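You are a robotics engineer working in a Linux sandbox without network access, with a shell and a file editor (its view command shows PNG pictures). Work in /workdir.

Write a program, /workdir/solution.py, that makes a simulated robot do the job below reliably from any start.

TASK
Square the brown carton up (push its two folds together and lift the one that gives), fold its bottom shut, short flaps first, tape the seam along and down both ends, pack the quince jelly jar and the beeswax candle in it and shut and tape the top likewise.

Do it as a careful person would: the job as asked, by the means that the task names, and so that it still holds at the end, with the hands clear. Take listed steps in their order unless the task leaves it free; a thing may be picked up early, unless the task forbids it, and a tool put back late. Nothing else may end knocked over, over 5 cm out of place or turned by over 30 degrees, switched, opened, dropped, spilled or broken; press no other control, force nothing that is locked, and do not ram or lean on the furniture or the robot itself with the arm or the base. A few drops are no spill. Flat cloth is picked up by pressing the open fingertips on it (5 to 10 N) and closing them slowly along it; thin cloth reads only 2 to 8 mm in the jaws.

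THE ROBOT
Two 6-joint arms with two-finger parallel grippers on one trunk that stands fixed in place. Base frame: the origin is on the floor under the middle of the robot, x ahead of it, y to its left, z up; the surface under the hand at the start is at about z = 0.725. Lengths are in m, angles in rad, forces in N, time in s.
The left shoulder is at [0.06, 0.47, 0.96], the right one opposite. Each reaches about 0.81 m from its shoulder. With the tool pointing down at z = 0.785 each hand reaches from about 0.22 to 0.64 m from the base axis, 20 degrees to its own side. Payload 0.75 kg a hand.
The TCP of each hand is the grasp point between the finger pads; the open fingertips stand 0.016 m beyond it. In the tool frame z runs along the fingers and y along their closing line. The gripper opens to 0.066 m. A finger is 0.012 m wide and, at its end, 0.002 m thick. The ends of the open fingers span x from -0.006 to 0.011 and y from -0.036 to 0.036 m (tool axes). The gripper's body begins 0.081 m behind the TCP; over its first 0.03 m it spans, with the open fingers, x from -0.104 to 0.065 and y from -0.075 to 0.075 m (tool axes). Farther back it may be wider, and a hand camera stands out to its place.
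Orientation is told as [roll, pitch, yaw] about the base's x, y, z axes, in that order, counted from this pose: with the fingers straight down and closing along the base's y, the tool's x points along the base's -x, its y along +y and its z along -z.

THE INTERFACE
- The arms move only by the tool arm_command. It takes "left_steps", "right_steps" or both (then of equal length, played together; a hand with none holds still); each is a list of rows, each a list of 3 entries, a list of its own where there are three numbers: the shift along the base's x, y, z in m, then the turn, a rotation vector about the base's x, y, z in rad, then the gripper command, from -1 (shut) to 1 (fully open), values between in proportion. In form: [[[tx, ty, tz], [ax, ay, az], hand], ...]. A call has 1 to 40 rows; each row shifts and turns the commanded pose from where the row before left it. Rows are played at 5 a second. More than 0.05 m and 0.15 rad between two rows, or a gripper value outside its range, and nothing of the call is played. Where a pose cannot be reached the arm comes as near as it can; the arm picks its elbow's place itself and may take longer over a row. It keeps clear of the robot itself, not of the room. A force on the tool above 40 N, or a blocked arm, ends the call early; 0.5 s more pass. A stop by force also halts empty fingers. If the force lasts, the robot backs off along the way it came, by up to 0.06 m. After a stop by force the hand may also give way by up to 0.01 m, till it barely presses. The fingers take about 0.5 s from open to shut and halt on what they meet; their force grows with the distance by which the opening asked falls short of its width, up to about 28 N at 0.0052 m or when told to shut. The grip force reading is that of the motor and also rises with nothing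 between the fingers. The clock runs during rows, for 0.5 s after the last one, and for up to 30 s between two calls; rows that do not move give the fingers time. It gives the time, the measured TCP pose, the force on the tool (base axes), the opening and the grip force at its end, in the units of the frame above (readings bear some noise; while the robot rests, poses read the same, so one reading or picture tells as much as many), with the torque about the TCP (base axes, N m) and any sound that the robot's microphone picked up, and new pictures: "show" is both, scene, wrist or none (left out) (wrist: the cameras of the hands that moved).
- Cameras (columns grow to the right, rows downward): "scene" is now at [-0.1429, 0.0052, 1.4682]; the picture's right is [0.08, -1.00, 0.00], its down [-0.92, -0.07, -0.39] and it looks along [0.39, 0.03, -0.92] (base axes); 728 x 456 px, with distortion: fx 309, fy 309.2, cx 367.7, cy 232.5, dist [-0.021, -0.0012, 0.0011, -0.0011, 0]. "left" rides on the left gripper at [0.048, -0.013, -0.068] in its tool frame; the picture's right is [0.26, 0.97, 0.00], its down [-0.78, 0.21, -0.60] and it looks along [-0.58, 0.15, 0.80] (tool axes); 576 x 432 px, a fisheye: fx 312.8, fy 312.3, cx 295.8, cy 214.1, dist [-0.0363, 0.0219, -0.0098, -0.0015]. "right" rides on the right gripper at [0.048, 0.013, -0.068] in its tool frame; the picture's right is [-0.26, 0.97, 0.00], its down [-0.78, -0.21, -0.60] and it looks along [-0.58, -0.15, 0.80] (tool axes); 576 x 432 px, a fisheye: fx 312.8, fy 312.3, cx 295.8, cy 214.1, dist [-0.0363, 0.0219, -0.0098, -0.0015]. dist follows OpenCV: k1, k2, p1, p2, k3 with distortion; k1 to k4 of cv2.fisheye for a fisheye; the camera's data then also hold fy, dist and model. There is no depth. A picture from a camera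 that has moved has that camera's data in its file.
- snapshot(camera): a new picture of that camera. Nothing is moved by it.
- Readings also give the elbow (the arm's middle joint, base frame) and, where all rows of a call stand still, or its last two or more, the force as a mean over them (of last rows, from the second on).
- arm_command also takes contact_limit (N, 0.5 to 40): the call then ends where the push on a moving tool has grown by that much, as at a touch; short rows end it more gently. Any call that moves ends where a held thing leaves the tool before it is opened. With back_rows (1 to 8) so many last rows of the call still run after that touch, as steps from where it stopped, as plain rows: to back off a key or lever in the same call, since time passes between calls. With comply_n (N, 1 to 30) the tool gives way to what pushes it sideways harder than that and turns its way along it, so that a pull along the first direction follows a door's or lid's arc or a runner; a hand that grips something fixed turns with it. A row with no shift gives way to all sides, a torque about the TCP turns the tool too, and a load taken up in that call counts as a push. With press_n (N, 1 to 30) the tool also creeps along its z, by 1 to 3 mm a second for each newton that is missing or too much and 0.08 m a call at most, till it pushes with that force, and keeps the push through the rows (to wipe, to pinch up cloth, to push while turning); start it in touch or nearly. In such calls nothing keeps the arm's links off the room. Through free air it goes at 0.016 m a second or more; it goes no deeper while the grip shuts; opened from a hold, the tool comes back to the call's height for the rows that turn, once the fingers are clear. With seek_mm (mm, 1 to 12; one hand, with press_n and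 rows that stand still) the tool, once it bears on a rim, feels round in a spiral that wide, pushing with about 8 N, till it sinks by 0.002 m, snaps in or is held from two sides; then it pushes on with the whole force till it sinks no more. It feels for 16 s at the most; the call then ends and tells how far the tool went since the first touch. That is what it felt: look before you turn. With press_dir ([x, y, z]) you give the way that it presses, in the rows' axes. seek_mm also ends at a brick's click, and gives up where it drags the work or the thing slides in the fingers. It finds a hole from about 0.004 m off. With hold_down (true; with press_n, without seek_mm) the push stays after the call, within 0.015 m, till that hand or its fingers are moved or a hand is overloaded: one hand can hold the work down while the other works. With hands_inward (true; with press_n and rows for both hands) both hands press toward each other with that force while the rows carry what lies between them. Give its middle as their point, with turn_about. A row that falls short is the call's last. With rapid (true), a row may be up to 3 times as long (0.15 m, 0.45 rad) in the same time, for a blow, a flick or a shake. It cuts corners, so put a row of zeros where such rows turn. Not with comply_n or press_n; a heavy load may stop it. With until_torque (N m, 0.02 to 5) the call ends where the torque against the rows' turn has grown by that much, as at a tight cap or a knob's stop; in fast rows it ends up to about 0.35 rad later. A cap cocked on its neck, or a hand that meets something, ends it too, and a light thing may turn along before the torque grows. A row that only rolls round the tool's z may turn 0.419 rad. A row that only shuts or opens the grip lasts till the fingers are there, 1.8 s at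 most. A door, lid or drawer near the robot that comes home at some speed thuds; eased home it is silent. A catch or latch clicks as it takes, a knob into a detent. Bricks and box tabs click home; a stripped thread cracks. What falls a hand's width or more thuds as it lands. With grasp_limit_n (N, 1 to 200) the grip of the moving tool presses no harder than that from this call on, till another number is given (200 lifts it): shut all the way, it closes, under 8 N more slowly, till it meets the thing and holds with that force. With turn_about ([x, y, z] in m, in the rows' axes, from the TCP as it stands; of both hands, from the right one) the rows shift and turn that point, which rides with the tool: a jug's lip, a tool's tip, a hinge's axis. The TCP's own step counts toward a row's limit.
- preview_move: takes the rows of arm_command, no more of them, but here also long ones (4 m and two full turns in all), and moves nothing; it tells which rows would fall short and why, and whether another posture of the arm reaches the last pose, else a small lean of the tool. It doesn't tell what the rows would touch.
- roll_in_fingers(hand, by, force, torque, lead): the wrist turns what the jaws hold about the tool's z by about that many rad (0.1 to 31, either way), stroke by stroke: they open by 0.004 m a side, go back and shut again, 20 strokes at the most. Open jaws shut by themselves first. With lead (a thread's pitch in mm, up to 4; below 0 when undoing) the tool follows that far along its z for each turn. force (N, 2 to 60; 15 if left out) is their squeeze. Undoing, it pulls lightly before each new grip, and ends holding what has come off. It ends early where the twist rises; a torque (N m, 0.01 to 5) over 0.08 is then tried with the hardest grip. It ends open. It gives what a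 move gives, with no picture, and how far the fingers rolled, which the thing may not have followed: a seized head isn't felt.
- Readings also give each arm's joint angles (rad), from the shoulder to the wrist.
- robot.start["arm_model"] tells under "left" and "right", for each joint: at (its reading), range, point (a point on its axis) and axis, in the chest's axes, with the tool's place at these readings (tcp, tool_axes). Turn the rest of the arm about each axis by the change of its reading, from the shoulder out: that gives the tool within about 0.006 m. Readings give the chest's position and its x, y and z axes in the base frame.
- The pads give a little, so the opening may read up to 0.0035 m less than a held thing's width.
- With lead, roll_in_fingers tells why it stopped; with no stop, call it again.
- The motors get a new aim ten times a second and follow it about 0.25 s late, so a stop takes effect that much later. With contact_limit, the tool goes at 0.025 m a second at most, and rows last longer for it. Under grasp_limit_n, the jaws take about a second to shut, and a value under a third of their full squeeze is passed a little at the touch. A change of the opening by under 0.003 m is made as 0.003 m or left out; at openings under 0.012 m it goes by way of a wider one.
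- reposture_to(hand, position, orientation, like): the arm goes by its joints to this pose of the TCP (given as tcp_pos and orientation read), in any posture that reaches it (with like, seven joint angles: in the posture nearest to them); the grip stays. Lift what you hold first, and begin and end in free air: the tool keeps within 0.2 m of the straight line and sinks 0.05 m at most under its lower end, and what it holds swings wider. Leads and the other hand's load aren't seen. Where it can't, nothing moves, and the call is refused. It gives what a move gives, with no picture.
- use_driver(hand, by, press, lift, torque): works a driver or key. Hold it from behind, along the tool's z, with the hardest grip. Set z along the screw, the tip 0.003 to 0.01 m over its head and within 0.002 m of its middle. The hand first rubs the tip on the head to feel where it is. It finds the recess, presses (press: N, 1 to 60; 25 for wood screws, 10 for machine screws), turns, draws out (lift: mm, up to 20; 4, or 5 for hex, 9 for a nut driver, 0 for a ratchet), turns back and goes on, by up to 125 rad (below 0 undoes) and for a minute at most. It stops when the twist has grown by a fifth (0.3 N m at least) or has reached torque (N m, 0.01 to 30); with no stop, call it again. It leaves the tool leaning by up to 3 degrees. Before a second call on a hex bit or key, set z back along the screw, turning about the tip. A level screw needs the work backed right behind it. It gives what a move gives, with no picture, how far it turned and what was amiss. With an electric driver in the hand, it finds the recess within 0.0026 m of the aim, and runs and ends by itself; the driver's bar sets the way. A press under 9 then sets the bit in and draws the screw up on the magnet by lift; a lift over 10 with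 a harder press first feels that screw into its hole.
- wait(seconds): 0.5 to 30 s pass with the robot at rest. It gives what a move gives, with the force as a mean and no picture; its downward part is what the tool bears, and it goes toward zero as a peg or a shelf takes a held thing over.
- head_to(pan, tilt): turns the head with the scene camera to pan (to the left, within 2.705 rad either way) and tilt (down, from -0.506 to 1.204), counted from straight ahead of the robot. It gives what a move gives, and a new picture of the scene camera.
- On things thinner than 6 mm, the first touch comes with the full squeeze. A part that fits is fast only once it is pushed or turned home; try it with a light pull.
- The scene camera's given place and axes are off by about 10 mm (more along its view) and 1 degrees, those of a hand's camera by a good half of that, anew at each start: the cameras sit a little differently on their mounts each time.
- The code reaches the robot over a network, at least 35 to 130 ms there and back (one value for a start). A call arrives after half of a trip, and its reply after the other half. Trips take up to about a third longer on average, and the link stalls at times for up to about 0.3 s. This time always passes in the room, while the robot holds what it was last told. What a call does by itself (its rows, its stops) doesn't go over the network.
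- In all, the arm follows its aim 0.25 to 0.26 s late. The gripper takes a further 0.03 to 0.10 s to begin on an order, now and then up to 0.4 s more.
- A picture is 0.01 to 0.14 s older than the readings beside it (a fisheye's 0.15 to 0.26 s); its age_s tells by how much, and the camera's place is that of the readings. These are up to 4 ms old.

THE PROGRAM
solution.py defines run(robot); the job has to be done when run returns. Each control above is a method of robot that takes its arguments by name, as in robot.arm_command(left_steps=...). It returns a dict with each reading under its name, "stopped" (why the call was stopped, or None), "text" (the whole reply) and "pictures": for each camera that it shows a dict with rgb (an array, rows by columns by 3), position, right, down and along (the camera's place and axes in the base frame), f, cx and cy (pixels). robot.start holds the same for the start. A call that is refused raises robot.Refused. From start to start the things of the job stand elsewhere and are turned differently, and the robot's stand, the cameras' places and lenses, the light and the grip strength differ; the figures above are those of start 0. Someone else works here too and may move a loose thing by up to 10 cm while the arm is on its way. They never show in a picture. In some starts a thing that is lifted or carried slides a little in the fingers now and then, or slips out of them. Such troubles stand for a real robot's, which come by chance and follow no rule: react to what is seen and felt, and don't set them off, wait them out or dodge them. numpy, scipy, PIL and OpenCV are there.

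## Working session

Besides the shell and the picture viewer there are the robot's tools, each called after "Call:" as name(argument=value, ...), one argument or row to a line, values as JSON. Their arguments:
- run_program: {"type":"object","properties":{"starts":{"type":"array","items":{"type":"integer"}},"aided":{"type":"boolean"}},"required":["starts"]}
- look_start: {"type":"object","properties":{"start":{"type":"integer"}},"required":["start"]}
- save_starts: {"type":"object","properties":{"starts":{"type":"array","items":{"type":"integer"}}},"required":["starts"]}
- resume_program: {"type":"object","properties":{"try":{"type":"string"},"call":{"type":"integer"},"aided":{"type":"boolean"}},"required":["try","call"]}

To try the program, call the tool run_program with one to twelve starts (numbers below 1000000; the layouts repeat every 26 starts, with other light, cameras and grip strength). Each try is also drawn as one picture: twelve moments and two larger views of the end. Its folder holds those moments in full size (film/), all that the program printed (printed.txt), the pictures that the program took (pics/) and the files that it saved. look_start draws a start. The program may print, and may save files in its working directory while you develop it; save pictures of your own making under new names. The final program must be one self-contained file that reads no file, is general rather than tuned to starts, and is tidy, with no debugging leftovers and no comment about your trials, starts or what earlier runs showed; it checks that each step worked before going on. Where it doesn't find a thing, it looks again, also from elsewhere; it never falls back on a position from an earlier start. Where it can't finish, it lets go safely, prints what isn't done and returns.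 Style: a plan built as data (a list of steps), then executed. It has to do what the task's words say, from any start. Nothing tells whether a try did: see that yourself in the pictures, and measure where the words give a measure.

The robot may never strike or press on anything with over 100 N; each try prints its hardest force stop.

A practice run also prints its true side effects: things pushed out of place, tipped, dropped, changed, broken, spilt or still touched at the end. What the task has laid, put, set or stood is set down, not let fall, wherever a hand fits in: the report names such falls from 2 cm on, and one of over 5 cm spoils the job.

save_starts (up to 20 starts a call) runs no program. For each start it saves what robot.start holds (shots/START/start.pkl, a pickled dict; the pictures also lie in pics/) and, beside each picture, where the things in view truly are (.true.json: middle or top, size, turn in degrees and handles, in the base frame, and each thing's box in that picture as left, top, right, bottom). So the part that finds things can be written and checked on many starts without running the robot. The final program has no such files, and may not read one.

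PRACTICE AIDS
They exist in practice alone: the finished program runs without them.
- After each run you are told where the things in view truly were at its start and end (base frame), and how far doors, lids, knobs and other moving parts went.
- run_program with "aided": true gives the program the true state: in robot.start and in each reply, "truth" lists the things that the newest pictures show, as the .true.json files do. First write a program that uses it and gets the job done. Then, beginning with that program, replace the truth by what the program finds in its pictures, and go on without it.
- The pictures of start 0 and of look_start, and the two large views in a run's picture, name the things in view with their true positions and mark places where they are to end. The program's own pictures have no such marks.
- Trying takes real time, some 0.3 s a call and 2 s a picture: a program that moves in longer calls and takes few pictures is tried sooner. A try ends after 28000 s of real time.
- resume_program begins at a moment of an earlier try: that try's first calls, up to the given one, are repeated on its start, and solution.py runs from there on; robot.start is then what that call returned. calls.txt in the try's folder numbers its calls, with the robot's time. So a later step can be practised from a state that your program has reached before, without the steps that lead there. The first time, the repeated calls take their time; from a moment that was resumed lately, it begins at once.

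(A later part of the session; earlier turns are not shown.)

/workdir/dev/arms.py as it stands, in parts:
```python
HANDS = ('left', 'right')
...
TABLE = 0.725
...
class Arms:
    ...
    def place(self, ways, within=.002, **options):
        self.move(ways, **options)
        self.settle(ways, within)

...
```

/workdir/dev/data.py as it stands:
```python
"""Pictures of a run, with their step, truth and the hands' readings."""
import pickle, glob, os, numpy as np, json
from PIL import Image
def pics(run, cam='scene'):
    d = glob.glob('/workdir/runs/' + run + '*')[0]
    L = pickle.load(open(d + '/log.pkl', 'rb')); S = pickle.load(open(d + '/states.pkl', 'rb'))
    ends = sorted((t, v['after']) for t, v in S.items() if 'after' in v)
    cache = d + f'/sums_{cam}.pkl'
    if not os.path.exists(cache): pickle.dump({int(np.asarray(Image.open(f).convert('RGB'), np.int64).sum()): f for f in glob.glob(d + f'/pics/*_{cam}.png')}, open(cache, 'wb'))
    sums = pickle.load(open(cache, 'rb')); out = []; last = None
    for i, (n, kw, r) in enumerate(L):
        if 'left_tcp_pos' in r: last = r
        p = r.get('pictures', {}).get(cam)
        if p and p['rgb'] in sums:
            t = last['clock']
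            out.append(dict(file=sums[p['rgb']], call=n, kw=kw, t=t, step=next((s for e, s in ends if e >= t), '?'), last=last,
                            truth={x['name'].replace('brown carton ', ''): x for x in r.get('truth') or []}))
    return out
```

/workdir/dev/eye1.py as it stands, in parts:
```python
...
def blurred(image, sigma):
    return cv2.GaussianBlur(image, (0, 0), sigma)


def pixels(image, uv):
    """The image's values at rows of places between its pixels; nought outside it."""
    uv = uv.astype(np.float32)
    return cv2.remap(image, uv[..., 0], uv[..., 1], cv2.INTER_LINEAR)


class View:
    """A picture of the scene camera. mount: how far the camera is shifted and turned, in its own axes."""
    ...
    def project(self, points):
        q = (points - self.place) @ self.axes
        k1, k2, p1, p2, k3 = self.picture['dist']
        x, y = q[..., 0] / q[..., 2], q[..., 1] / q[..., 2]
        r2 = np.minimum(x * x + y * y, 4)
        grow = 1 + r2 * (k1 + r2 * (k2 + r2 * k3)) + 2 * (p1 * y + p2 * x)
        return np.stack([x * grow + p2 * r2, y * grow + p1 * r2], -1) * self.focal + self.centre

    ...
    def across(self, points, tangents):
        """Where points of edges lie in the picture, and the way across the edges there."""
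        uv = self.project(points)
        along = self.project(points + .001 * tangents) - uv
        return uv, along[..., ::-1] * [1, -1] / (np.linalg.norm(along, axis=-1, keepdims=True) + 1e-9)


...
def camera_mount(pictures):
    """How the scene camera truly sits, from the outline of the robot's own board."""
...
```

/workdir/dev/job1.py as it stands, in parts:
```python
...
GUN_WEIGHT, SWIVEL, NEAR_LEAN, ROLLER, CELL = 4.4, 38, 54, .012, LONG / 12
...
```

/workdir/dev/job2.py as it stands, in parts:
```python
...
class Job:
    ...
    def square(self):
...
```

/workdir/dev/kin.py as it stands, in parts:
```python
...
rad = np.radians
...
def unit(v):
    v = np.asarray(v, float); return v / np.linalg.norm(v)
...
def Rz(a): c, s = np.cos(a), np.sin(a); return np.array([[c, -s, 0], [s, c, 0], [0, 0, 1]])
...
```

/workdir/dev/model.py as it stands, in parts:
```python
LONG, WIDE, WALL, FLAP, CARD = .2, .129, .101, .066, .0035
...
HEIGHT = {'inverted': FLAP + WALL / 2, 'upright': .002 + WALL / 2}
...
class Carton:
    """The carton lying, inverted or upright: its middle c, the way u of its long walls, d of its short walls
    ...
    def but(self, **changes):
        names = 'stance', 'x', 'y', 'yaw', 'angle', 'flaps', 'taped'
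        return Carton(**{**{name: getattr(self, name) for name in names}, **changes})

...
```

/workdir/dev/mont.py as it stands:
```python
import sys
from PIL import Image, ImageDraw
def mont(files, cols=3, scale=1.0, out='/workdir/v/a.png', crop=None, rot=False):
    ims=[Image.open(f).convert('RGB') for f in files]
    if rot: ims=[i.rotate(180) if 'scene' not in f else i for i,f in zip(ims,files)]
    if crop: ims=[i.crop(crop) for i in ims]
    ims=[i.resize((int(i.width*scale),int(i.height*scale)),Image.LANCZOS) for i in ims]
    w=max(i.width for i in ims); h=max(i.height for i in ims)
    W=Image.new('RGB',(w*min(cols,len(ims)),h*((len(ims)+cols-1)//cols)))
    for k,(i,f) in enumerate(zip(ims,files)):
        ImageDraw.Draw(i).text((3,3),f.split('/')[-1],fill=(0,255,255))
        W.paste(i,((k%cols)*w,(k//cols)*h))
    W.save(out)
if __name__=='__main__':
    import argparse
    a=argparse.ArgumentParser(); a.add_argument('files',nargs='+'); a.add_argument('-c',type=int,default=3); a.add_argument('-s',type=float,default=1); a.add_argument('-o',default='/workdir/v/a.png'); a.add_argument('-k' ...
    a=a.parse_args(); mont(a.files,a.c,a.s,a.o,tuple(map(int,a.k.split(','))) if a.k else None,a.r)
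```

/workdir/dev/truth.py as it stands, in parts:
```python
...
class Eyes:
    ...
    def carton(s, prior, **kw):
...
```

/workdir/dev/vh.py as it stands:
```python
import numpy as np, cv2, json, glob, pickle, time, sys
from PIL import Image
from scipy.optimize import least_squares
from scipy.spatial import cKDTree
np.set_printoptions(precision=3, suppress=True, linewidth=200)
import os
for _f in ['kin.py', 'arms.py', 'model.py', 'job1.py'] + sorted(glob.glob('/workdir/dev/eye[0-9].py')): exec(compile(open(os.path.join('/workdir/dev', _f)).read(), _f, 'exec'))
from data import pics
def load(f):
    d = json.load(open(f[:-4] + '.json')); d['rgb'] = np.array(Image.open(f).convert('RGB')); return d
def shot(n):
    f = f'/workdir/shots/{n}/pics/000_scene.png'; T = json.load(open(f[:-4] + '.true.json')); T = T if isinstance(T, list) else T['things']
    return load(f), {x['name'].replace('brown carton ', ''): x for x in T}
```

View /workdir/v/a.png

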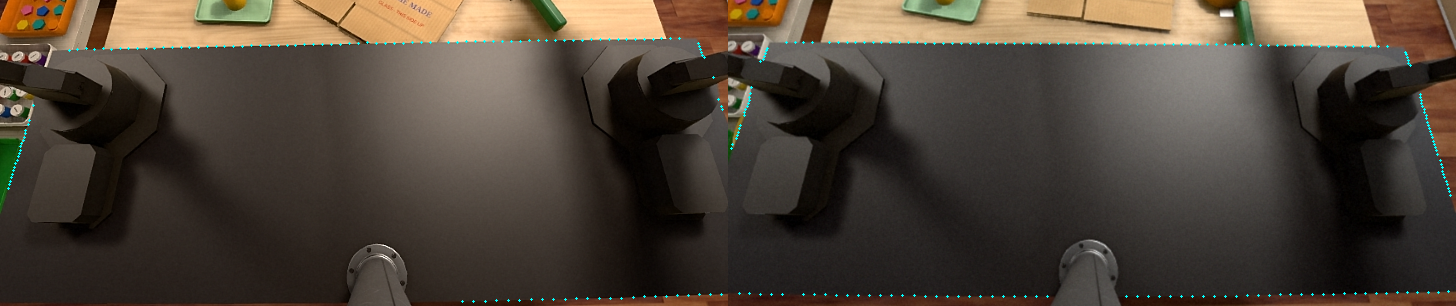

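```bash
cd /workdir/dev; sed -i 's/^BOARD = .*/BOARD = np.array([-.241, .168, .591, .851])/' eye1.py; python3 - <<'E' 2>&1 | grep -v Warn
from vh import *
rows=[]; M={}
for n in range(26):
    p,T=shot(n); m=camera_mount([p]); M[n]=m; v=View(p,m); B=blurred(v.rgb,.8)
    def at(P): return np.median(pixels(B,v.project(np.array(P,float).reshape(1,-1,3)))[0],0)
    g=np.array(np.meshgrid(np.linspace(.28,.62,30),np.linspace(-.45,.45,40),[.725])).reshape(3,-1).T
    px=pixels(B,v.project(g[None]))[0]; k=(px[:,0]>px[:,1])&(px[:,0]>110); tab=np.median(px[k],0)
    o={'table':tab,'board':at([[x,y,.851] for x in (-.1,0,.1) for y in (-.2,0,.2)])}
    nan=np.full(3,np.nan)
    j=T.get('quince jelly jar'); o['lid']=at(np.array(j['centre'])+[0,0,.033]) if j else nan
    j=T.get('beeswax candle'); o['candle']=at([np.array(j['centre'])+[a,b,.03] for a,b in ((.01,0),(-.01,0),(0,.01),(0,-.01))]) if j else nan
    j=T.get('gift tray'); o['tray']=at([np.array(j['centre'])+Rz(rad(j['yaw']))@[.055,b,-.003] for b in (-.06,0,.06)]) if j else nan
    j=T.get('green tape gun')
    if j:
        A=Rz(rad(j['yaw'])); r=np.array(j['handles'][0])+A@[.234,-.034,0]; a=np.linspace(0,6.28,12); c=np.c_[np.cos(a),np.sin(a),0*a]
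        o['core']=at(r+A@[-.11,.058,.025]+.02*c); o['tape']=at(r+A@[-.11,.058,.025]+.046*c); o['handle']=at([r+A@[x,.034,.015] for x in (-.19,-.2,-.21)])
    else: o['core']=o['tape']=o['handle']=nan
    j=T['left wall']; o['card']=at([np.array(j['centre'])+[a,b,0] for a in (-.02,.02) for b in (-.02,.02)])
    rows.append(o)
for k in rows[0]:
    a=np.array([r[k] for r in rows]); t=np.array([r['table'] for r in rows]); n=a/t*[230,190,145]; s=n.sum(1)
    q=lambda x: np.round(np.nanpercentile(x,[8,50,92],axis=0).T,2 if np.nanmax(np.abs(x))<2 else 0).tolist()
    print(k, 'raw' if k=='table' else 'norm', q(a if k=='table' else n), 'G-R',q((n[:,1]-n[:,0])/s),'R-B',q((n[:,0]-n[:,2])/s))
print(np.std(list(M.values()),0)*1e3, np.mean(list(M.values()),0)*1e3)
E
P=../runs/078_start7/pics; python3 mont.py $P/007_scene.png ../runs/074_start4/pics/007_scene.png -c 2 -s 4 -k 220,190,300,290 -o ../v/b.png;  python3 mont.py ../runs/074_start4/pics/007_scene.png -s 4 -k 170,170,580,320
```

```text
table raw [[203.0, 219.0, 241.0], [162.0, 176.0, 191.0], [115.0, 128.0, 145.0]] G-R [-0.07, -0.07, -0.07] R-B [0.15, 0.15, 0.15]
board norm [[32.0, 52.0, 65.0], [27.0, 49.0, 60.0], [24.0, 50.0, 58.0]] G-R [-0.04, -0.02, -0.01] R-B [0.01, 0.03, 0.06]
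lid norm [[188.0, 194.0, 204.0], [152.0, 158.0, 171.0], [47.0, 55.0, 66.0]] G-R [-0.09, -0.09, -0.08] R-B [0.31, 0.34, 0.36]
candle norm [[234.0, 252.0, 265.0], [190.0, 196.0, 202.0], [97.0, 105.0, 117.0]] G-R [-0.11, -0.11, -0.08] R-B [0.24, 0.27, 0.29]
tray norm [[149.0, 160.0, 168.0], [187.0, 199.0, 207.0], [146.0, 157.0, 165.0]] G-R [0.07, 0.08, 0.08] R-B [-0.0, 0.0, 0.01]
core norm [[137.0, 146.0, 166.0], [183.0, 199.0, 205.0], [122.0, 153.0, 164.0]] G-R [0.02, 0.11, 0.12] R-B [-0.03, -0.02, 0.1]
tape norm [[181.0, 235.0, 251.0], [167.0, 173.0, 177.0], [90.0, 98.0, 117.0]] G-R [-0.15, -0.13, -0.01] R-B [0.14, 0.27, 0.31]
handle norm [[144.0, 161.0, 180.0], [154.0, 206.0, 218.0], [147.0, 165.0, 181.0]] G-R [-0.02, 0.09, 0.11] R-B [-0.03, -0.02, 0.07]
card norm [[203.0, 215.0, 221.0], [161.0, 171.0, 177.0], [110.0, 118.0, 123.0]] G-R [-0.09, -0.09, -0.09] R-B [0.19, 0.19, 0.2]
[ 4.506  8.474 10.278 10.583 11.554 12.948] [-0.105 -0.268 -2.532 -1.895 -0.191  1.616]
```

View /workdir/v/a.png

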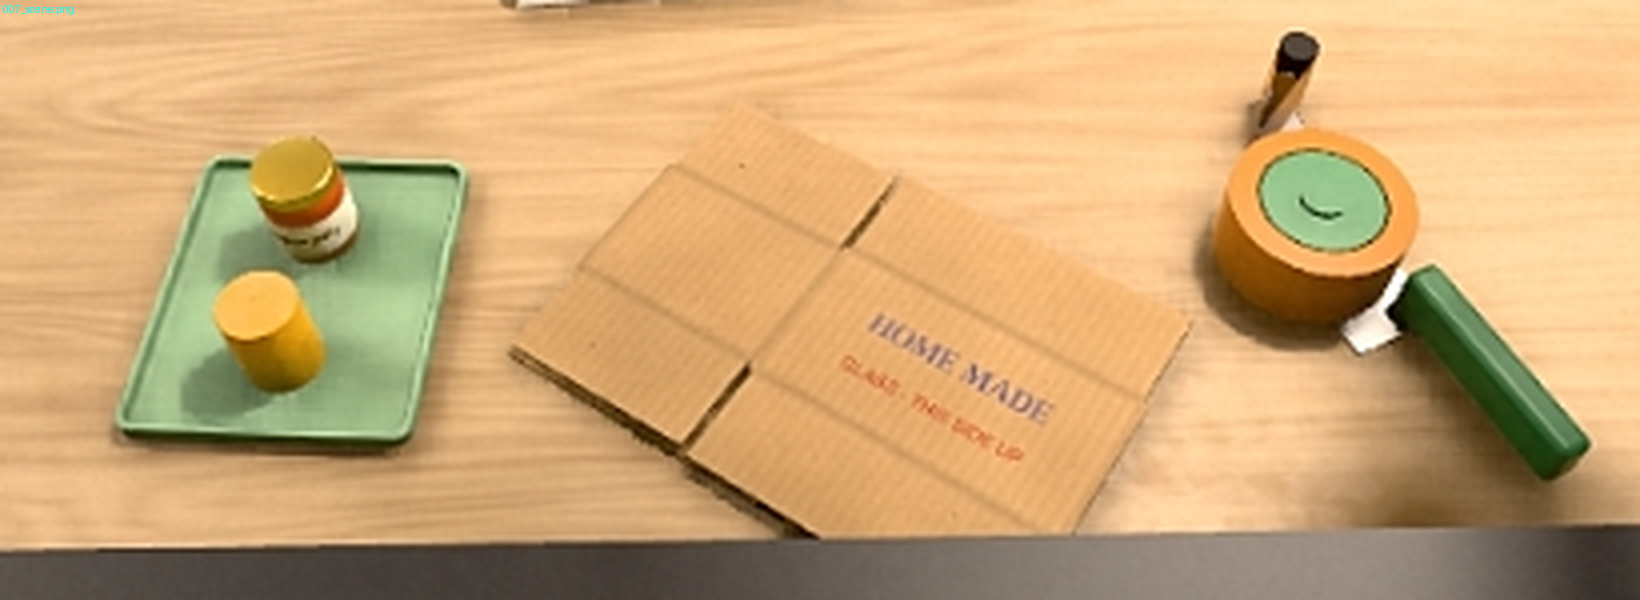

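```bash
cd /workdir/dev; cat > eye2.py <<'E'


TABLE_COLOUR = np.array([230, 190, 145])


class Scene(View):
    """A view with its colours balanced on the table, and with maps of its edges' strength and slant."""

    def __init__(self, picture, mount, gain):
        super().__init__(picture, mount)
        red, green, blue = np.moveaxis(blurred(self.rgb * np.float32(gain), .7), -1, 0)
        self.light = red + green + blue
        self.warm, self.green = (red - blue) / (self.light + 40), (green - red) / (self.light + 40)
        grey = (np.abs(self.warm - .02) < .06) & (np.abs(self.green + .02) < .035) & (self.light < 500)
        self.robot = cv2.morphologyEx(grey.astype(np.uint8), cv2.MORPH_OPEN, np.ones((4, 4), np.uint8))
        hidden = cv2.dilate(self.robot, np.ones((6, 6), np.uint8)).astype(np.float32)
        down, right = np.gradient(np.dstack([np.log(self.light + 60), 5 * self.warm, 3 * self.green]), axis=(0, 1))
        slant = blurred(np.dstack([(right * right - down * down).sum(-1), 2 * (right * down).sum(-1)]), .8)
        energy = np.linalg.norm(slant, axis=-1, keepdims=True) + 1e-9
        slant *= np.log1p(energy / .02 ** 2) ** .6 / energy * (1 - hidden[..., None])
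        fine = np.dstack([slant, hidden]).astype(np.float32)
        self.maps = fine, blurred(fine, 1.3), blurred(fine, 2.5)

    def edginess(self, points, tangents, level):
        """For rows of points on edges: how well the picture bears each out, and how far it is hidden."""
        uv, n = self.across(points, tangents)
        a, b, hidden = np.moveaxis(pixels(self.maps[level], uv), -1, 0)
        return a * (n[..., 0] ** 2 - n[..., 1] ** 2) + 2 * b * n[..., 0] * n[..., 1], hidden


def table_gain(view):
    spots = np.stack(np.meshgrid(np.linspace(.28, .62, 30), np.linspace(-.45, .45, 40), [TABLE]), -1).reshape(1, -1, 3)
    seen = pixels(blurred(view.rgb, 1), view.project(spots))[0]
    return TABLE_COLOUR / np.median(seen[(seen[:, 0] > 1.1 * seen[:, 1]) & (seen[:, 0] > 110)], 0)


def climb(score, start, spread, levels=(2, 2, 1, 1, 1, 0, 0, 0, 0, 0, 0, 0), count=160):
    """The best parameters near start. score takes rows of them and how blurred a picture to use."""
    draw, mean, cov = np.random.default_rng(0), np.array(start, float), np.diag(np.square(spread) + 1e-12)
    for level in levels:
        tried = mean + draw.standard_normal((count, len(mean))) @ np.linalg.cholesky(cov).T
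        best = tried[np.argsort(-score(tried, level))[:count // 8]] - mean
        mean, cov = mean + best.mean(0), .25 * cov + .75 * best.T @ best / len(best)
    return mean


def peaks(tried, scores, apart, count):
    """The best few rows that lie apart from each other."""
    found = []
    for _ in range(count):
        found.append(tried[scores.argmax()])
        scores = np.where((np.abs(tried - found[-1]) < apart).all(1), -np.inf, scores)
    return found


def grid(*axes):
    return np.stack(np.meshgrid(*axes), -1).reshape(-1, len(axes))


class CartonModel:
    """The carton's panels and edges, as sums of its axes u, d and t, its walls' normals and its flaps' ways."""

    def __init__(self, carton):
        self.stance = carton.stance
        u, d, t, short, long, *flaps = np.eye(9)
        other_shut = carton.stance == 'upright' or (carton.stance == 'lying' and carton.taped)
        self.panels, lines = [], []
        for i, (side, is_long) in enumerate(((-1, 0), (1, 0), (-1, 1), (1, 1))):
            way, half, out = (u, LONG / 2, side * long) if is_long else (d, WIDE / 2, side * short)
            middle = side * (WIDE / 2 * d if is_long else LONG / 2 * u) + CARD / 2 * out
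            corner = middle - half * way - WALL / 2 * t
            self.panels.append((corner, 2 * half * way, WALL * t))
            if is_long:
                lines += [(corner + k * LONG * u + CARD / 2 * (2 * k - 1) * short, WALL * t, 1) for k in (0, 1)]
            ends = (1, flaps[i], carton.flaps[i] > .3), (-1, -out if other_shut else -t, other_shut)
            for end, flap, folded in ends:
                inset = 0 if is_long else .004
                hinge, width = middle + end * (WALL / 2 - inset) * t - (half - .002) * way, 2 * (half - .002) * way
                lines.append((hinge, width, 1 if folded else .4))
                if end > 0 or not other_shut:
                    self.panels.append((hinge, width, FLAP * flap))
                    lines += [(hinge, FLAP * flap, 1), (hinge + width, FLAP * flap, 1), (hinge + FLAP * flap, width, 1)]
        samples = [(a + k * b, b / np.abs(b).max(), weight) for a, b, weight in lines
                   for n in [int(np.abs(b).max() / .011)] for k in (np.arange(n) + .5) / n]
        self.points, self.tangents, self.weights = map(np.array, zip(*samples))

    def axes(self, rows):
        """rows: x, y, yaw, angle, and the folds of the short flaps, the near one and the far one."""
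        x, y, yaw, angle, *folds = (column[:, None] for column in np.atleast_2d(rows).T)
        u, level = np.cos(yaw) * X + np.sin(yaw) * Y, np.cos(yaw) * Y - np.sin(yaw) * X
        up = Z + 0 * u
        long, t, z = (up, -level, CARD + WIDE / 2 * np.sin(angle)) if self.stance == 'lying' else (level, up, HEIGHT[self.stance])
        d, short = np.cos(angle) * u + np.sin(angle) * long, np.sin(angle) * u - np.cos(angle) * long
        flaps = [np.cos(fold) * t - np.sin(fold) * out for fold, out in zip([folds[0]] + folds, (-short, short, -long, long))]
        return (x * X + y * Y + (TABLE + z) * Z)[:, None], np.stack([u, d, t, short, long] + flaps, 1)

    def in_view(self, row, eye):
        """Which of the edges' points no panel hides."""
        centre, axes = (a[0] for a in self.axes(row))
        points, seen = centre + self.points @ axes, True
        rays = eye - points
        for corner, a, b in np.array(self.panels) @ axes:
            normal = np.cross(a, b)
            far = (centre + corner - points) @ normal / (rays @ normal + 1e-12)
            on = (points + far[:, None] * rays - centre - corner) @ np.linalg.pinv([a, b])
            seen &= ~((far > .003) & (np.abs(on - .5) < .5).all(1))
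        return seen

    def scorer(self, scene, row, every=1):
        """Scores rows of parameters by the edges that are in view at this one."""
        k = np.flatnonzero(self.in_view(row, scene.place))[::every]

        def score(rows, level, hidden_worth=.4):
            centre, axes = self.axes(rows)
            edge, hidden = scene.edginess(centre + self.points[k] @ axes, self.tangents[k] @ axes, level)
            return (edge + hidden_worth * hidden) @ self.weights[k] / self.weights[k].sum()
        return score

    def fit(self, scene, row, spread):
        row = climb(self.scorer(scene, row, 2), row, spread, (2, 2, 1, 1, 1))
        row = climb(self.scorer(scene, row), row, .4 * spread, (1, 0, 0, 0, 0, 0, 0))
        return self.scorer(scene, row)(row, 0)[0], row


def find_carton(scene, prior, angles=None, turn=24):
    """The carton, in the stance of prior and within a hand's width of it, how well it fits and how much of it shows."""
    model, folds = CartonModel(prior), prior.flaps[1:]
    loose = np.where((folds > .3) & (np.abs(folds - np.pi / 2) > .1), .12, .03) * (prior.stance != 'lying')
    spread = np.r_[.005, .005, .04, .06 if prior.angle > .2 else .02, loose]
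    starts = [np.r_[prior.x, prior.y, prior.yaw, prior.angle, folds]]
    shifts = np.arange(-.12, .121, .008)
    for angle in angles or [prior.angle]:
        tried = grid(prior.x + shifts, prior.y + shifts, prior.yaw + rad(np.arange(-turn, turn + 1, 6)), [angle], *folds[:, None])
        scores = model.scorer(scene, tried[len(tried) // 2], 3)(tried, 2)
        starts += peaks(tried, scores, np.r_[.02, .02, .2, np.ones(4)], 1 if angles else 3)
    _, row = max((model.fit(scene, row, spread) for row in starts), key=lambda fit: fit[0])
    score = model.scorer(scene, row)
    edge, shown = score(row, 0, 0)[0], 1 - (score(row, 0, 1) - score(row, 0, 0))[0]
    return prior.but(x=row[0], y=row[1], yaw=row[2], angle=max(row[3], rad(2)), flaps=row[[4, 4, 5, 6]]), edge / max(shown, .1), shown
E
cat >> vh.py <<'E'
def true_carton(T):
    exs = [s * np.array(T[n]['axis']) for n, s in (('front bottom flap', -1), ('back bottom flap', 1), ('front top flap', 1), ('back top flap', -1)) if n in T]
    eys = [-np.array(T[n]['axis']) for n in ('left wall', 'back wall', 'right wall') if n in T]
    w = [T[n]['now'] for n in ('left wall', 'right wall') if n in T] + [180 - T[n]['now'] for n in ('back wall',) if n in T]
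    if not exs or not eys or 'brown carton' not in T: return None
    ex = unit(np.mean(exs, 0)); ey = np.mean(eys, 0); ey = unit(ey - ex * (ey @ ex)); ez = np.cross(ex, ey); th = rad(w[0])
    d = np.cos(th) * ex + np.sin(th) * ez; c = np.array(T['brown carton']['centre']) + .0018 * ez + .0645 * d
    g = lambda n, e, df=0: rad(T[f'{n} {e} flap']['now']) if f'{n} {e} flap' in T else df
    if abs(ez[2]) > .998:
        u = ex if ex[1] < 0 else -ex; d = d if d[2] > 0 else -d
        return Carton('lying', c[0], c[1], np.arctan2(u[1], u[0]), np.arccos(u @ d), taped=g('front', 'bottom') > 1.4 or g('back', 'bottom') > 1.4)
    if abs(ey[2]) > .998:
        st = 'inverted' if ey[2] < 0 else 'upright'; e = 'bottom' if st == 'inverted' else 'top'
        u = ex if ex[1] < 0 else -ex; far = np.cross(Z, u); lo = ('front', 'back') if d @ far > 0 else ('back', 'front'); d = d if d @ far > 0 else -d
        l = [g(lo[0], e, g(lo[1], e)), g(lo[1], e, g(lo[0], e))]; s = g('left', e, g('right', e, 1.8 if max(l) > .3 else 0))
        return Carton(st, c[0], c[1], np.arctan2(u[1], u[0]), np.arccos(u @ d), [s, s] + l)
def overlay(scene, pts, col=(0, 255, 255), im=None, s=3):
    if im is None: im = cv2.resize(scene.rgb.astype(np.uint8), None, fx=s, fy=s, interpolation=cv2.INTER_CUBIC)
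    for q in scene.project(pts): cv2.circle(im, (int((q[0] + .5) * s), int((q[1] + .5) * s)), 1, col, -1)
    return im
def carton_pts(scene, c):
    m = CartonModel(c); row = np.r_[c.x, c.y, c.yaw, c.angle, c.flaps[1:]]; o, a = m.axes(row)
    return (o[0] + m.points @ a[0])[m.in_view(row, scene.place)]
_cal = {}
def cal(run):
    if run not in _cal:
        P = [load(p['file']) for p in pics(run) if p['call'] == 'head_to']; m = camera_mount(P); _cal[run] = m, table_gain(View(P[-1], m))
    return _cal[run]
E
cat > t21.py <<'E'
from vh import *
rng=np.random.default_rng(1); rows={}
for run in sys.argv[1:]:
    m,g=cal(run)
    for p in pics(run):
        if p['call']!='snapshot' or p['step'] in ('tape_far_end','tape_seam','return_gun','take_gun','pack'): continue
        c=true_carton(p['truth']); L=p['last']
        if c is None or (max(np.linalg.norm(L[h+'_ft_force']) for h in HANDS)>6 and p['step']!='hold_shut') or (c.stance=='lying' and .1<c.angle<.9) or c.flaps[0]>2.3: continue
        t0=time.time(); sc=Scene(load(p['file']),m,g)
        pr=c.but(x=c.x+rng.uniform(-.06,.06),y=c.y+rng.uniform(-.06,.06),yaw=c.yaw+rng.uniform(-.2,.2),angle=c.angle+(c.angle>.2)*rng.uniform(-.1,.1),flaps=np.where(c.flaps>.3,c.flaps+rng.uniform(-.05,.05),0))
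        f,q,sh=find_carton(sc,pr)
        e=np.r_[(f.x-c.x)*1e3,(f.y-c.y)*1e3,np.degrees(np.r_[f.yaw-c.yaw,f.angle-c.angle,(f.flaps-c.flaps)[1:]]),q,sh,time.time()-t0]
        key=(c.stance,'flat' if c.angle<.2 else '',*(np.degrees(c.flaps[1:3])/45).round().astype(int).tolist()); rows.setdefault(key,[]).append(e)
        if np.abs(e[:2]).max()>5 or abs(e[2])>2.5: print('BAD',run,p['file'][-13:-10],p['step'],key,e.round(2))
for k,v in rows.items(): v=np.array(v); print(k,len(v),'med',np.median(v,0).round(2),'sd',v.std(0)[:7].round(1),'minq %.2f minsh %.2f'%(v[:,7].min(),v[:,8].min()))
E
python3 t21.py 078_start7 078_start15 077_start4 077_start9 077_start2 074_start12 2>&1 | tail -40
```

```text
BAD 078_start7 164 stand ('lying', '', 0, 0) [  3.72  12.63   0.72 -13.16   0.     0.    -0.     1.41   0.78   0.37]
BAD 078_start7 172 stand ('inverted', '', 0, 0) [ 0.06 10.85  0.61  8.46  0.52 -2.97  0.4   2.02  0.99  0.44]
BAD 078_start7 327 tape_near_end ('inverted', '', 2, 2) [ 3.58  8.11  7.09 -3.66 15.38 -7.96  0.67  1.46  0.89  0.3 ]
BAD 078_start7 356 straighten ('inverted', '', 2, 2) [ -2.4    5.02   1.82   2.92 -10.46  10.89   1.08   1.62   0.95   0.31]
BAD 078_start7 464 fold_short ('upright', '', 3, 0) [ -3.76   6.71  -0.55   6.98 -24.47  -3.33  -2.86   1.67   0.87   0.28]
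BAD 078_start15 132 stand ('lying', '', 0, 0) [92.67  5.71  3.48 17.82 -0.    0.    0.    1.32  0.88  0.36]
BAD 078_start15 138 stand ('inverted', '', 0, 0) [ 12.45 -13.77  -2.13  -9.88  -2.72   3.58 -11.32   1.73   0.99   0.4 ]
BAD 078_start15 140 stand ('inverted', '', 0, 0) [ -1.33 -13.94  -1.96  -9.64   1.61  -2.99  -0.92   1.99   0.99   0.39]
BAD 077_start4 092 fold_short ('inverted', '', 3, 0) [ 0.51  6.24  1.48  5.96 17.9  -2.54 -0.37  1.88  0.92  0.33]
BAD 077_start2 079 stand ('inverted', '', 0, 0) [ 0.89  7.07 -1.71  7.29 -0.77 -3.    0.57  1.92  0.95  0.39]
BAD 074_start12 089 stand ('lying', '', 0, 0) [ -5.89 -11.65  -0.14   9.47   0.     0.     0.     1.15   0.8    0.37]
('lying', 'flat', 0, 0) 71 med [-1.6   0.64  0.21  1.57 -0.    0.   -0.    1.62  0.99  0.32] sd [1.2 1.2 0.4 0.9 0.  0.  0. ] minq 1.40 minsh 0.88
('lying', '', 0, 0) 19 med [-0.66 -0.18  0.16  0.11 -0.    0.    0.    1.72  0.86  0.37] sd [21.   4.3  0.9  5.7  0.   0.   0. ] minq 1.15 minsh 0.62
('inverted', '', 0, 0) 18 med [ 0.16 -1.26 -0.52  0.88 -0.04 -3.04 -0.22  2.1   1.    0.39] sd [3.1 6.  0.9 4.7 2.4 2.2 2.7] minq 1.73 minsh 0.95
('inverted', '', 3, 0) 9 med [-0.4   0.75  0.09  1.13 -0.78 -2.78 -1.29  1.95  0.92  0.34] sd [0.9 2.1 0.9 1.8 9.1 1.  1. ] minq 1.88 minsh 0.89
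('inverted', '', 2, 0) 4 med [-0.84 -0.56 -0.05  0.63 -4.89 -2.63 -1.55  2.18  1.    0.4 ] sd [0.2 0.9 0.1 0.2 0.9 0.5 0.5] minq 2.17 minsh 1.00
('inverted', '', 2, 1) 2 med [-1.16 -0.91  0.21 -0.05 -4.39 -3.16 -1.44  2.1   1.    0.36] sd [0.5 0.4 0.2 0.  2.4 0.1 0.1] minq 2.08 minsh 1.00
('inverted', '', 2, 2) 5 med [-0.56  0.57  1.4   1.24  2.61 -2.61  1.03  1.78  0.95  0.31] sd [ 2.3  3.7  2.9  2.3 10.5 12.2  5. ] minq 1.46 minsh 0.85
('upright', '', 0, 0) 1 med [-1.79 -0.12 -0.23 -0.22 -1.82 -4.37 -0.6   2.11  1.    0.32] sd [0. 0. 0. 0. 0. 0. 0.] minq 2.11 minsh 1.00
('upright', '', 3, 0) 1 med [ -3.76   6.71  -0.55   6.98 -24.47  -3.33  -2.86   1.67   0.87   0.28] sd [0. 0. 0. 0. 0. 0. 0.] minq 1.67 minsh 0.87
('upright', '', 2, 0) 1 med [-0.65 -0.75  0.65  0.05 -3.01 -4.26 -1.34  2.08  1.    0.3 ] sd [0. 0. 0. 0. 0. 0. 0.] minq 2.08 minsh 1.00
('upright', '', 2, 1) 1 med [-1.94 -2.26  0.42  0.2  -2.38 -1.86 -1.78  2.04  1.    0.28] sd [0. 0. 0. 0. 0. 0. 0.] minq 2.04 minsh 1.00
('upright', '', 2, 2) 2 med [-1.85 -0.78  1.56 -0.77  0.08 -5.07 -0.6   1.5   0.98  0.24] sd [0.5 0.9 0.6 0.5 2.5 1.  3.6] minq 1.20 minsh 0.96
```

```bash
cd /workdir/dev; python3 - <<'E'
s=open('eye2.py').read()
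s=s.replace("""        samples = [(a + k * b,""","""        if carton.taped and carton.stance != 'lying':
            for edge in (-TAPE / 2 * d, TAPE / 2 * d):
                start = edge + (WALL + CARD) / 2 * t - (LONG / 2 + CARD) * u
                lines += [(start, (LONG + 2 * CARD) * u, 1), (start, -3 * CELL * t, 1)]
        samples = [(a + k * b,""")
a=s.index("    def fit(self, scene, row, spread):")
s=s[:a]+'''    def fit(self, scene, row, spread):
        row = climb(self.scorer(scene, row, 2), row, spread, (2, 1, 1, 1, 0, 0))
        row = climb(self.scorer(scene, row), row, .3 * spread, (0,) * 6)
        return self.scorer(scene, row)(row, 0)[0], row

    def sheared(self, row, angle, side):
        """The row with another angle, the near or the far wall staying in its place."""
        new = row + np.r_[0, 0, 0, angle, 0, 0, 0]
        new[:2] += side * WIDE / 2 * (self.axes(new)[1][0, 1] - self.axes(row)[1][0, 1])[:2]
        return new


def find_carton(scene, prior, angles=None, turn=24):
    """The carton, in the stance of prior and within a hand's width of it, how well it fits and how much of it shows."""
    model, folds = CartonModel(prior), prior.flaps[1:]
    loose = np.where((folds > .3) & (np.abs(folds - np.pi / 2) > .1), .1, .02) * (prior.stance != 'lying')

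    def best(starts):
        fits = [model.fit(scene, row, np.r_[.004, .004, .035, .04 * (row[3] > .1), loose]) for row in starts]
        return max(fits, key=lambda fit: fit[0])[1]
    starts = [np.r_[prior.x, prior.y, prior.yaw, prior.angle, folds]]
    shifts = np.arange(-.12, .121, .008)
    for angle in angles or prior.angle + np.array([-.14, 0, .14] if prior.angle > .2 else [0]):
        tried = grid(prior.x + shifts, prior.y + shifts, prior.yaw + rad(np.arange(-turn, turn + 1, 6)), [angle], *folds[:, None])
        scores = model.scorer(scene, tried[len(tried) // 2], 3)(tried, 2)
        starts += peaks(tried, scores, np.r_[.02, .02, .2, np.ones(4)], 2)
    row = best(starts)
    if row[3] > .1:
        row = best([row] + [model.sheared(np.r_[row[:4], folds], angle, side) for angle in (-.12, .12) for side in (-1, 1)])
    score = model.scorer(scene, row)
    edge, shown = score(row, 0, 0)[0], 1 - (score(row, 0, 1) - score(row, 0, 0))[0]
    return prior.but(x=row[0], y=row[1], yaw=row[2], angle=max(row[3], rad(2)), flaps=row[[4, 4, 5, 6]]), edge / max(shown, .1), shown
'''
s=s.replace("TABLE_COLOUR = np.array([230, 190, 145])","TABLE_COLOUR, TAPE = np.array([230, 190, 145]), .048")
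open('eye2.py','w').write(s)
s=open('t21.py').read()
s=s.replace("        t0=time.time()","        if c.stance!='lying' and p['step'] in ('straighten','lay_down','look','tape_near_end'): c=c.but(taped=True)\n        if c.angle<.1: c=c.but(angle=rad(2))\n        t0=time.time()")
s=s.replace("e.round(2))","e.round(2)); bad.append(overlay(sc,carton_pts(sc,f),s=2)[200:680,500:980])").replace("rows={}","rows={}; bad=[]")
s+="if bad: Image.fromarray(np.hstack(bad[:3])).save('/workdir/v/a.png')\n"
open('t21.py','w').write(s)
E
python3 t21.py 078_start7 078_start15 077_start4 077_start9 077_start2 074_start12 076_start15 074_start7 2>&1 | tail -40 | cut -c1-170
```

```text
BAD 078_start7 164 stand ('lying', '', 0, 0) [  4.48  12.78   0.69 -13.18   0.     0.     0.     1.41   0.78   0.94]
BAD 078_start7 172 stand ('inverted', '', 0, 0) [-0.75 10.77  0.7   8.33  1.02 -2.27 -0.87  2.01  0.99  1.07]
BAD 078_start7 356 straighten ('inverted', '', 2, 2) [ -1.68   6.23  -0.82   8.09 -24.93  15.08   8.03   1.74   0.94   0.9 ]
BAD 078_start7 464 fold_short ('upright', '', 3, 0) [ -1.34   8.28  -0.51   6.78 -31.04  -3.58  -0.96   1.69   0.87   0.72]
BAD 078_start15 132 stand ('lying', '', 0, 0) [92.65  4.98  3.18 18.26  0.    0.    0.    1.33  0.88  0.9 ]
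BAD 078_start15 138 stand ('inverted', '', 0, 0) [ 12.46 -13.55  -2.15  -9.17  -3.38   3.62 -15.21   1.76   0.99   1.06]
BAD 078_start15 140 stand ('inverted', '', 0, 0) [ -1.59 -14.    -1.71  -9.84   1.58  -1.63  -1.97   2.     0.99   1.11]
BAD 077_start4 092 fold_short ('inverted', '', 3, 0) [ 0.66  6.64  1.29  6.09 18.25 -3.21 -0.39  1.86  0.92  0.87]
BAD 077_start2 079 stand ('inverted', '', 0, 0) [ -1.83 -11.45  -2.62  -9.22   2.65  -0.99  -0.29   1.98   0.96   1.09]
BAD 074_start12 089 stand ('lying', '', 0, 0) [ -6.12 -15.24  -0.56  13.45  -0.     0.    -0.     1.18   0.81   1.03]
BAD 074_start12 103 stand ('inverted', '', 0, 0) [-1.82 -0.65 -3.24  1.12  0.47 -3.97 -0.38  1.79  0.97  1.07]
BAD 076_start15 074 stand ('lying', '', 0, 0) [-1.77 -6.53 -1.42  3.67 -0.    0.   -0.    1.24  0.77  0.91]
BAD 076_start15 080 stand ('inverted', '', 0, 0) [ 10.13 -13.38  -0.63 -11.17  -3.82   0.73 -14.11   1.93   1.     0.99]
BAD 076_start15 082 stand ('inverted', '', 0, 0) [ -2.55 -14.21  -1.8  -10.21  -0.39  -2.88  -3.01   2.06   0.98   1.03]
BAD 074_start7 073 square ('lying', '', 0, 0) [ 2.99  5.16  0.83 -3.43  0.    0.   -0.    1.54  0.92  0.94]
BAD 074_start7 087 stand ('lying', '', 0, 0) [-8.4  -4.31 -6.24 12.87 -0.    0.    0.    1.05  0.8   0.88]
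BAD 074_start7 102 stand ('inverted', '', 0, 0) [ 0.78  9.55 -0.09  8.37  0.28 -3.83 -0.74  2.06  0.99  0.99]
BAD 074_start7 115 fold_short ('inverted', '', 3, 0) [ 1.89  5.64  1.4   4.88 17.49 -4.45  1.54  1.91  0.9   0.82]
('lying', 'flat', 0, 0) 86 med [ 0.1   0.49  0.34  0.   -0.    0.    0.    1.61  0.99  0.27] sd [0.9 1.3 0.6 0.  0.  0.  0. ] minq 1.38 minsh 0.88
('lying', '', 0, 0) 26 med [-0.59 -0.61  0.1   0.01 -0.    0.   -0.    1.6   0.83  0.95] sd [18.2  4.6  1.5  5.8  0.   0.   0. ] minq 1.05 minsh 0.62
('inverted', '', 0, 0) 25 med [-0.75 -0.65 -0.41  0.99 -0.39 -2.51 -0.63  2.13  1.    1.03] sd [3.4 6.7 1.1 5.3 2.3 1.7 3.9] minq 1.76 minsh 0.96
('inverted', '', 3, 0) 14 med [-0.12  0.39  0.47  1.27 -1.58 -2.4  -0.76  2.01  0.92  0.9 ] sd [1.4 2.4 1.  1.8 8.1 1.5 1.5] minq 1.86 minsh 0.89
('inverted', '', 2, 0) 4 med [-0.83 -0.63 -0.07  0.82 -4.64 -2.42 -1.55  2.18  1.    1.05] sd [0.1 0.9 0.1 0.2 0.9 0.4 0.5] minq 2.16 minsh 1.00
('inverted', '', 2, 1) 2 med [-1.34 -1.12  0.12  0.07 -4.22 -2.5  -1.85  2.1   1.    0.97] sd [0.5 0.3 0.1 0.  2.5 0.2 0. ] minq 2.09 minsh 1.00
('inverted', '', 2, 2) 5 med [-1.06  0.14 -0.05  0.26  2.07  6.89  4.02  1.76  0.94  0.97] sd [ 2.3  2.8  1.   3.2 18.4 12.8  4.6] minq 1.47 minsh 0.83
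('upright', '', 0, 0) 1 med [-2.76 -0.16  0.18 -0.61 -1.19 -2.57 -1.87  2.12  1.    0.82] sd [0. 0. 0. 0. 0. 0. 0.] minq 2.12 minsh 1.00
('upright', '', 3, 0) 1 med [ -1.34   8.28  -0.51   6.78 -31.04  -3.58  -0.96   1.69   0.87   0.72] sd [0. 0. 0. 0. 0. 0. 0.] minq 1.69 minsh 0.87
('upright', '', 2, 0) 1 med [-0.78 -0.75  0.63  0.16 -3.03 -3.9  -1.38  2.08  1.    0.76] sd [0. 0. 0. 0. 0. 0. 0.] minq 2.08 minsh 1.00
('upright', '', 2, 1) 1 med [-1.94 -2.23  0.34  0.52 -1.29 -1.39 -2.01  2.04  1.    0.66] sd [0. 0. 0. 0. 0. 0. 0.] minq 2.04 minsh 1.00
('upright', '', 2, 2) 2 med [-1.12 -0.25  1.21 -0.11 -0.06 -3.84 -0.72  1.62  0.97  0.79] sd [0.3 1.4 0.9 0.3 3.4 1.2 0.1] minq 1.31 minsh 0.94
('inverted', '', 3, 1) 1 med [-1.43 -0.81  0.3   1.6  -8.12  0.66 -2.73  2.03  1.    0.95] sd [0. 0. 0. 0. 0. 0. 0.] minq 2.03 minsh 1.00
```

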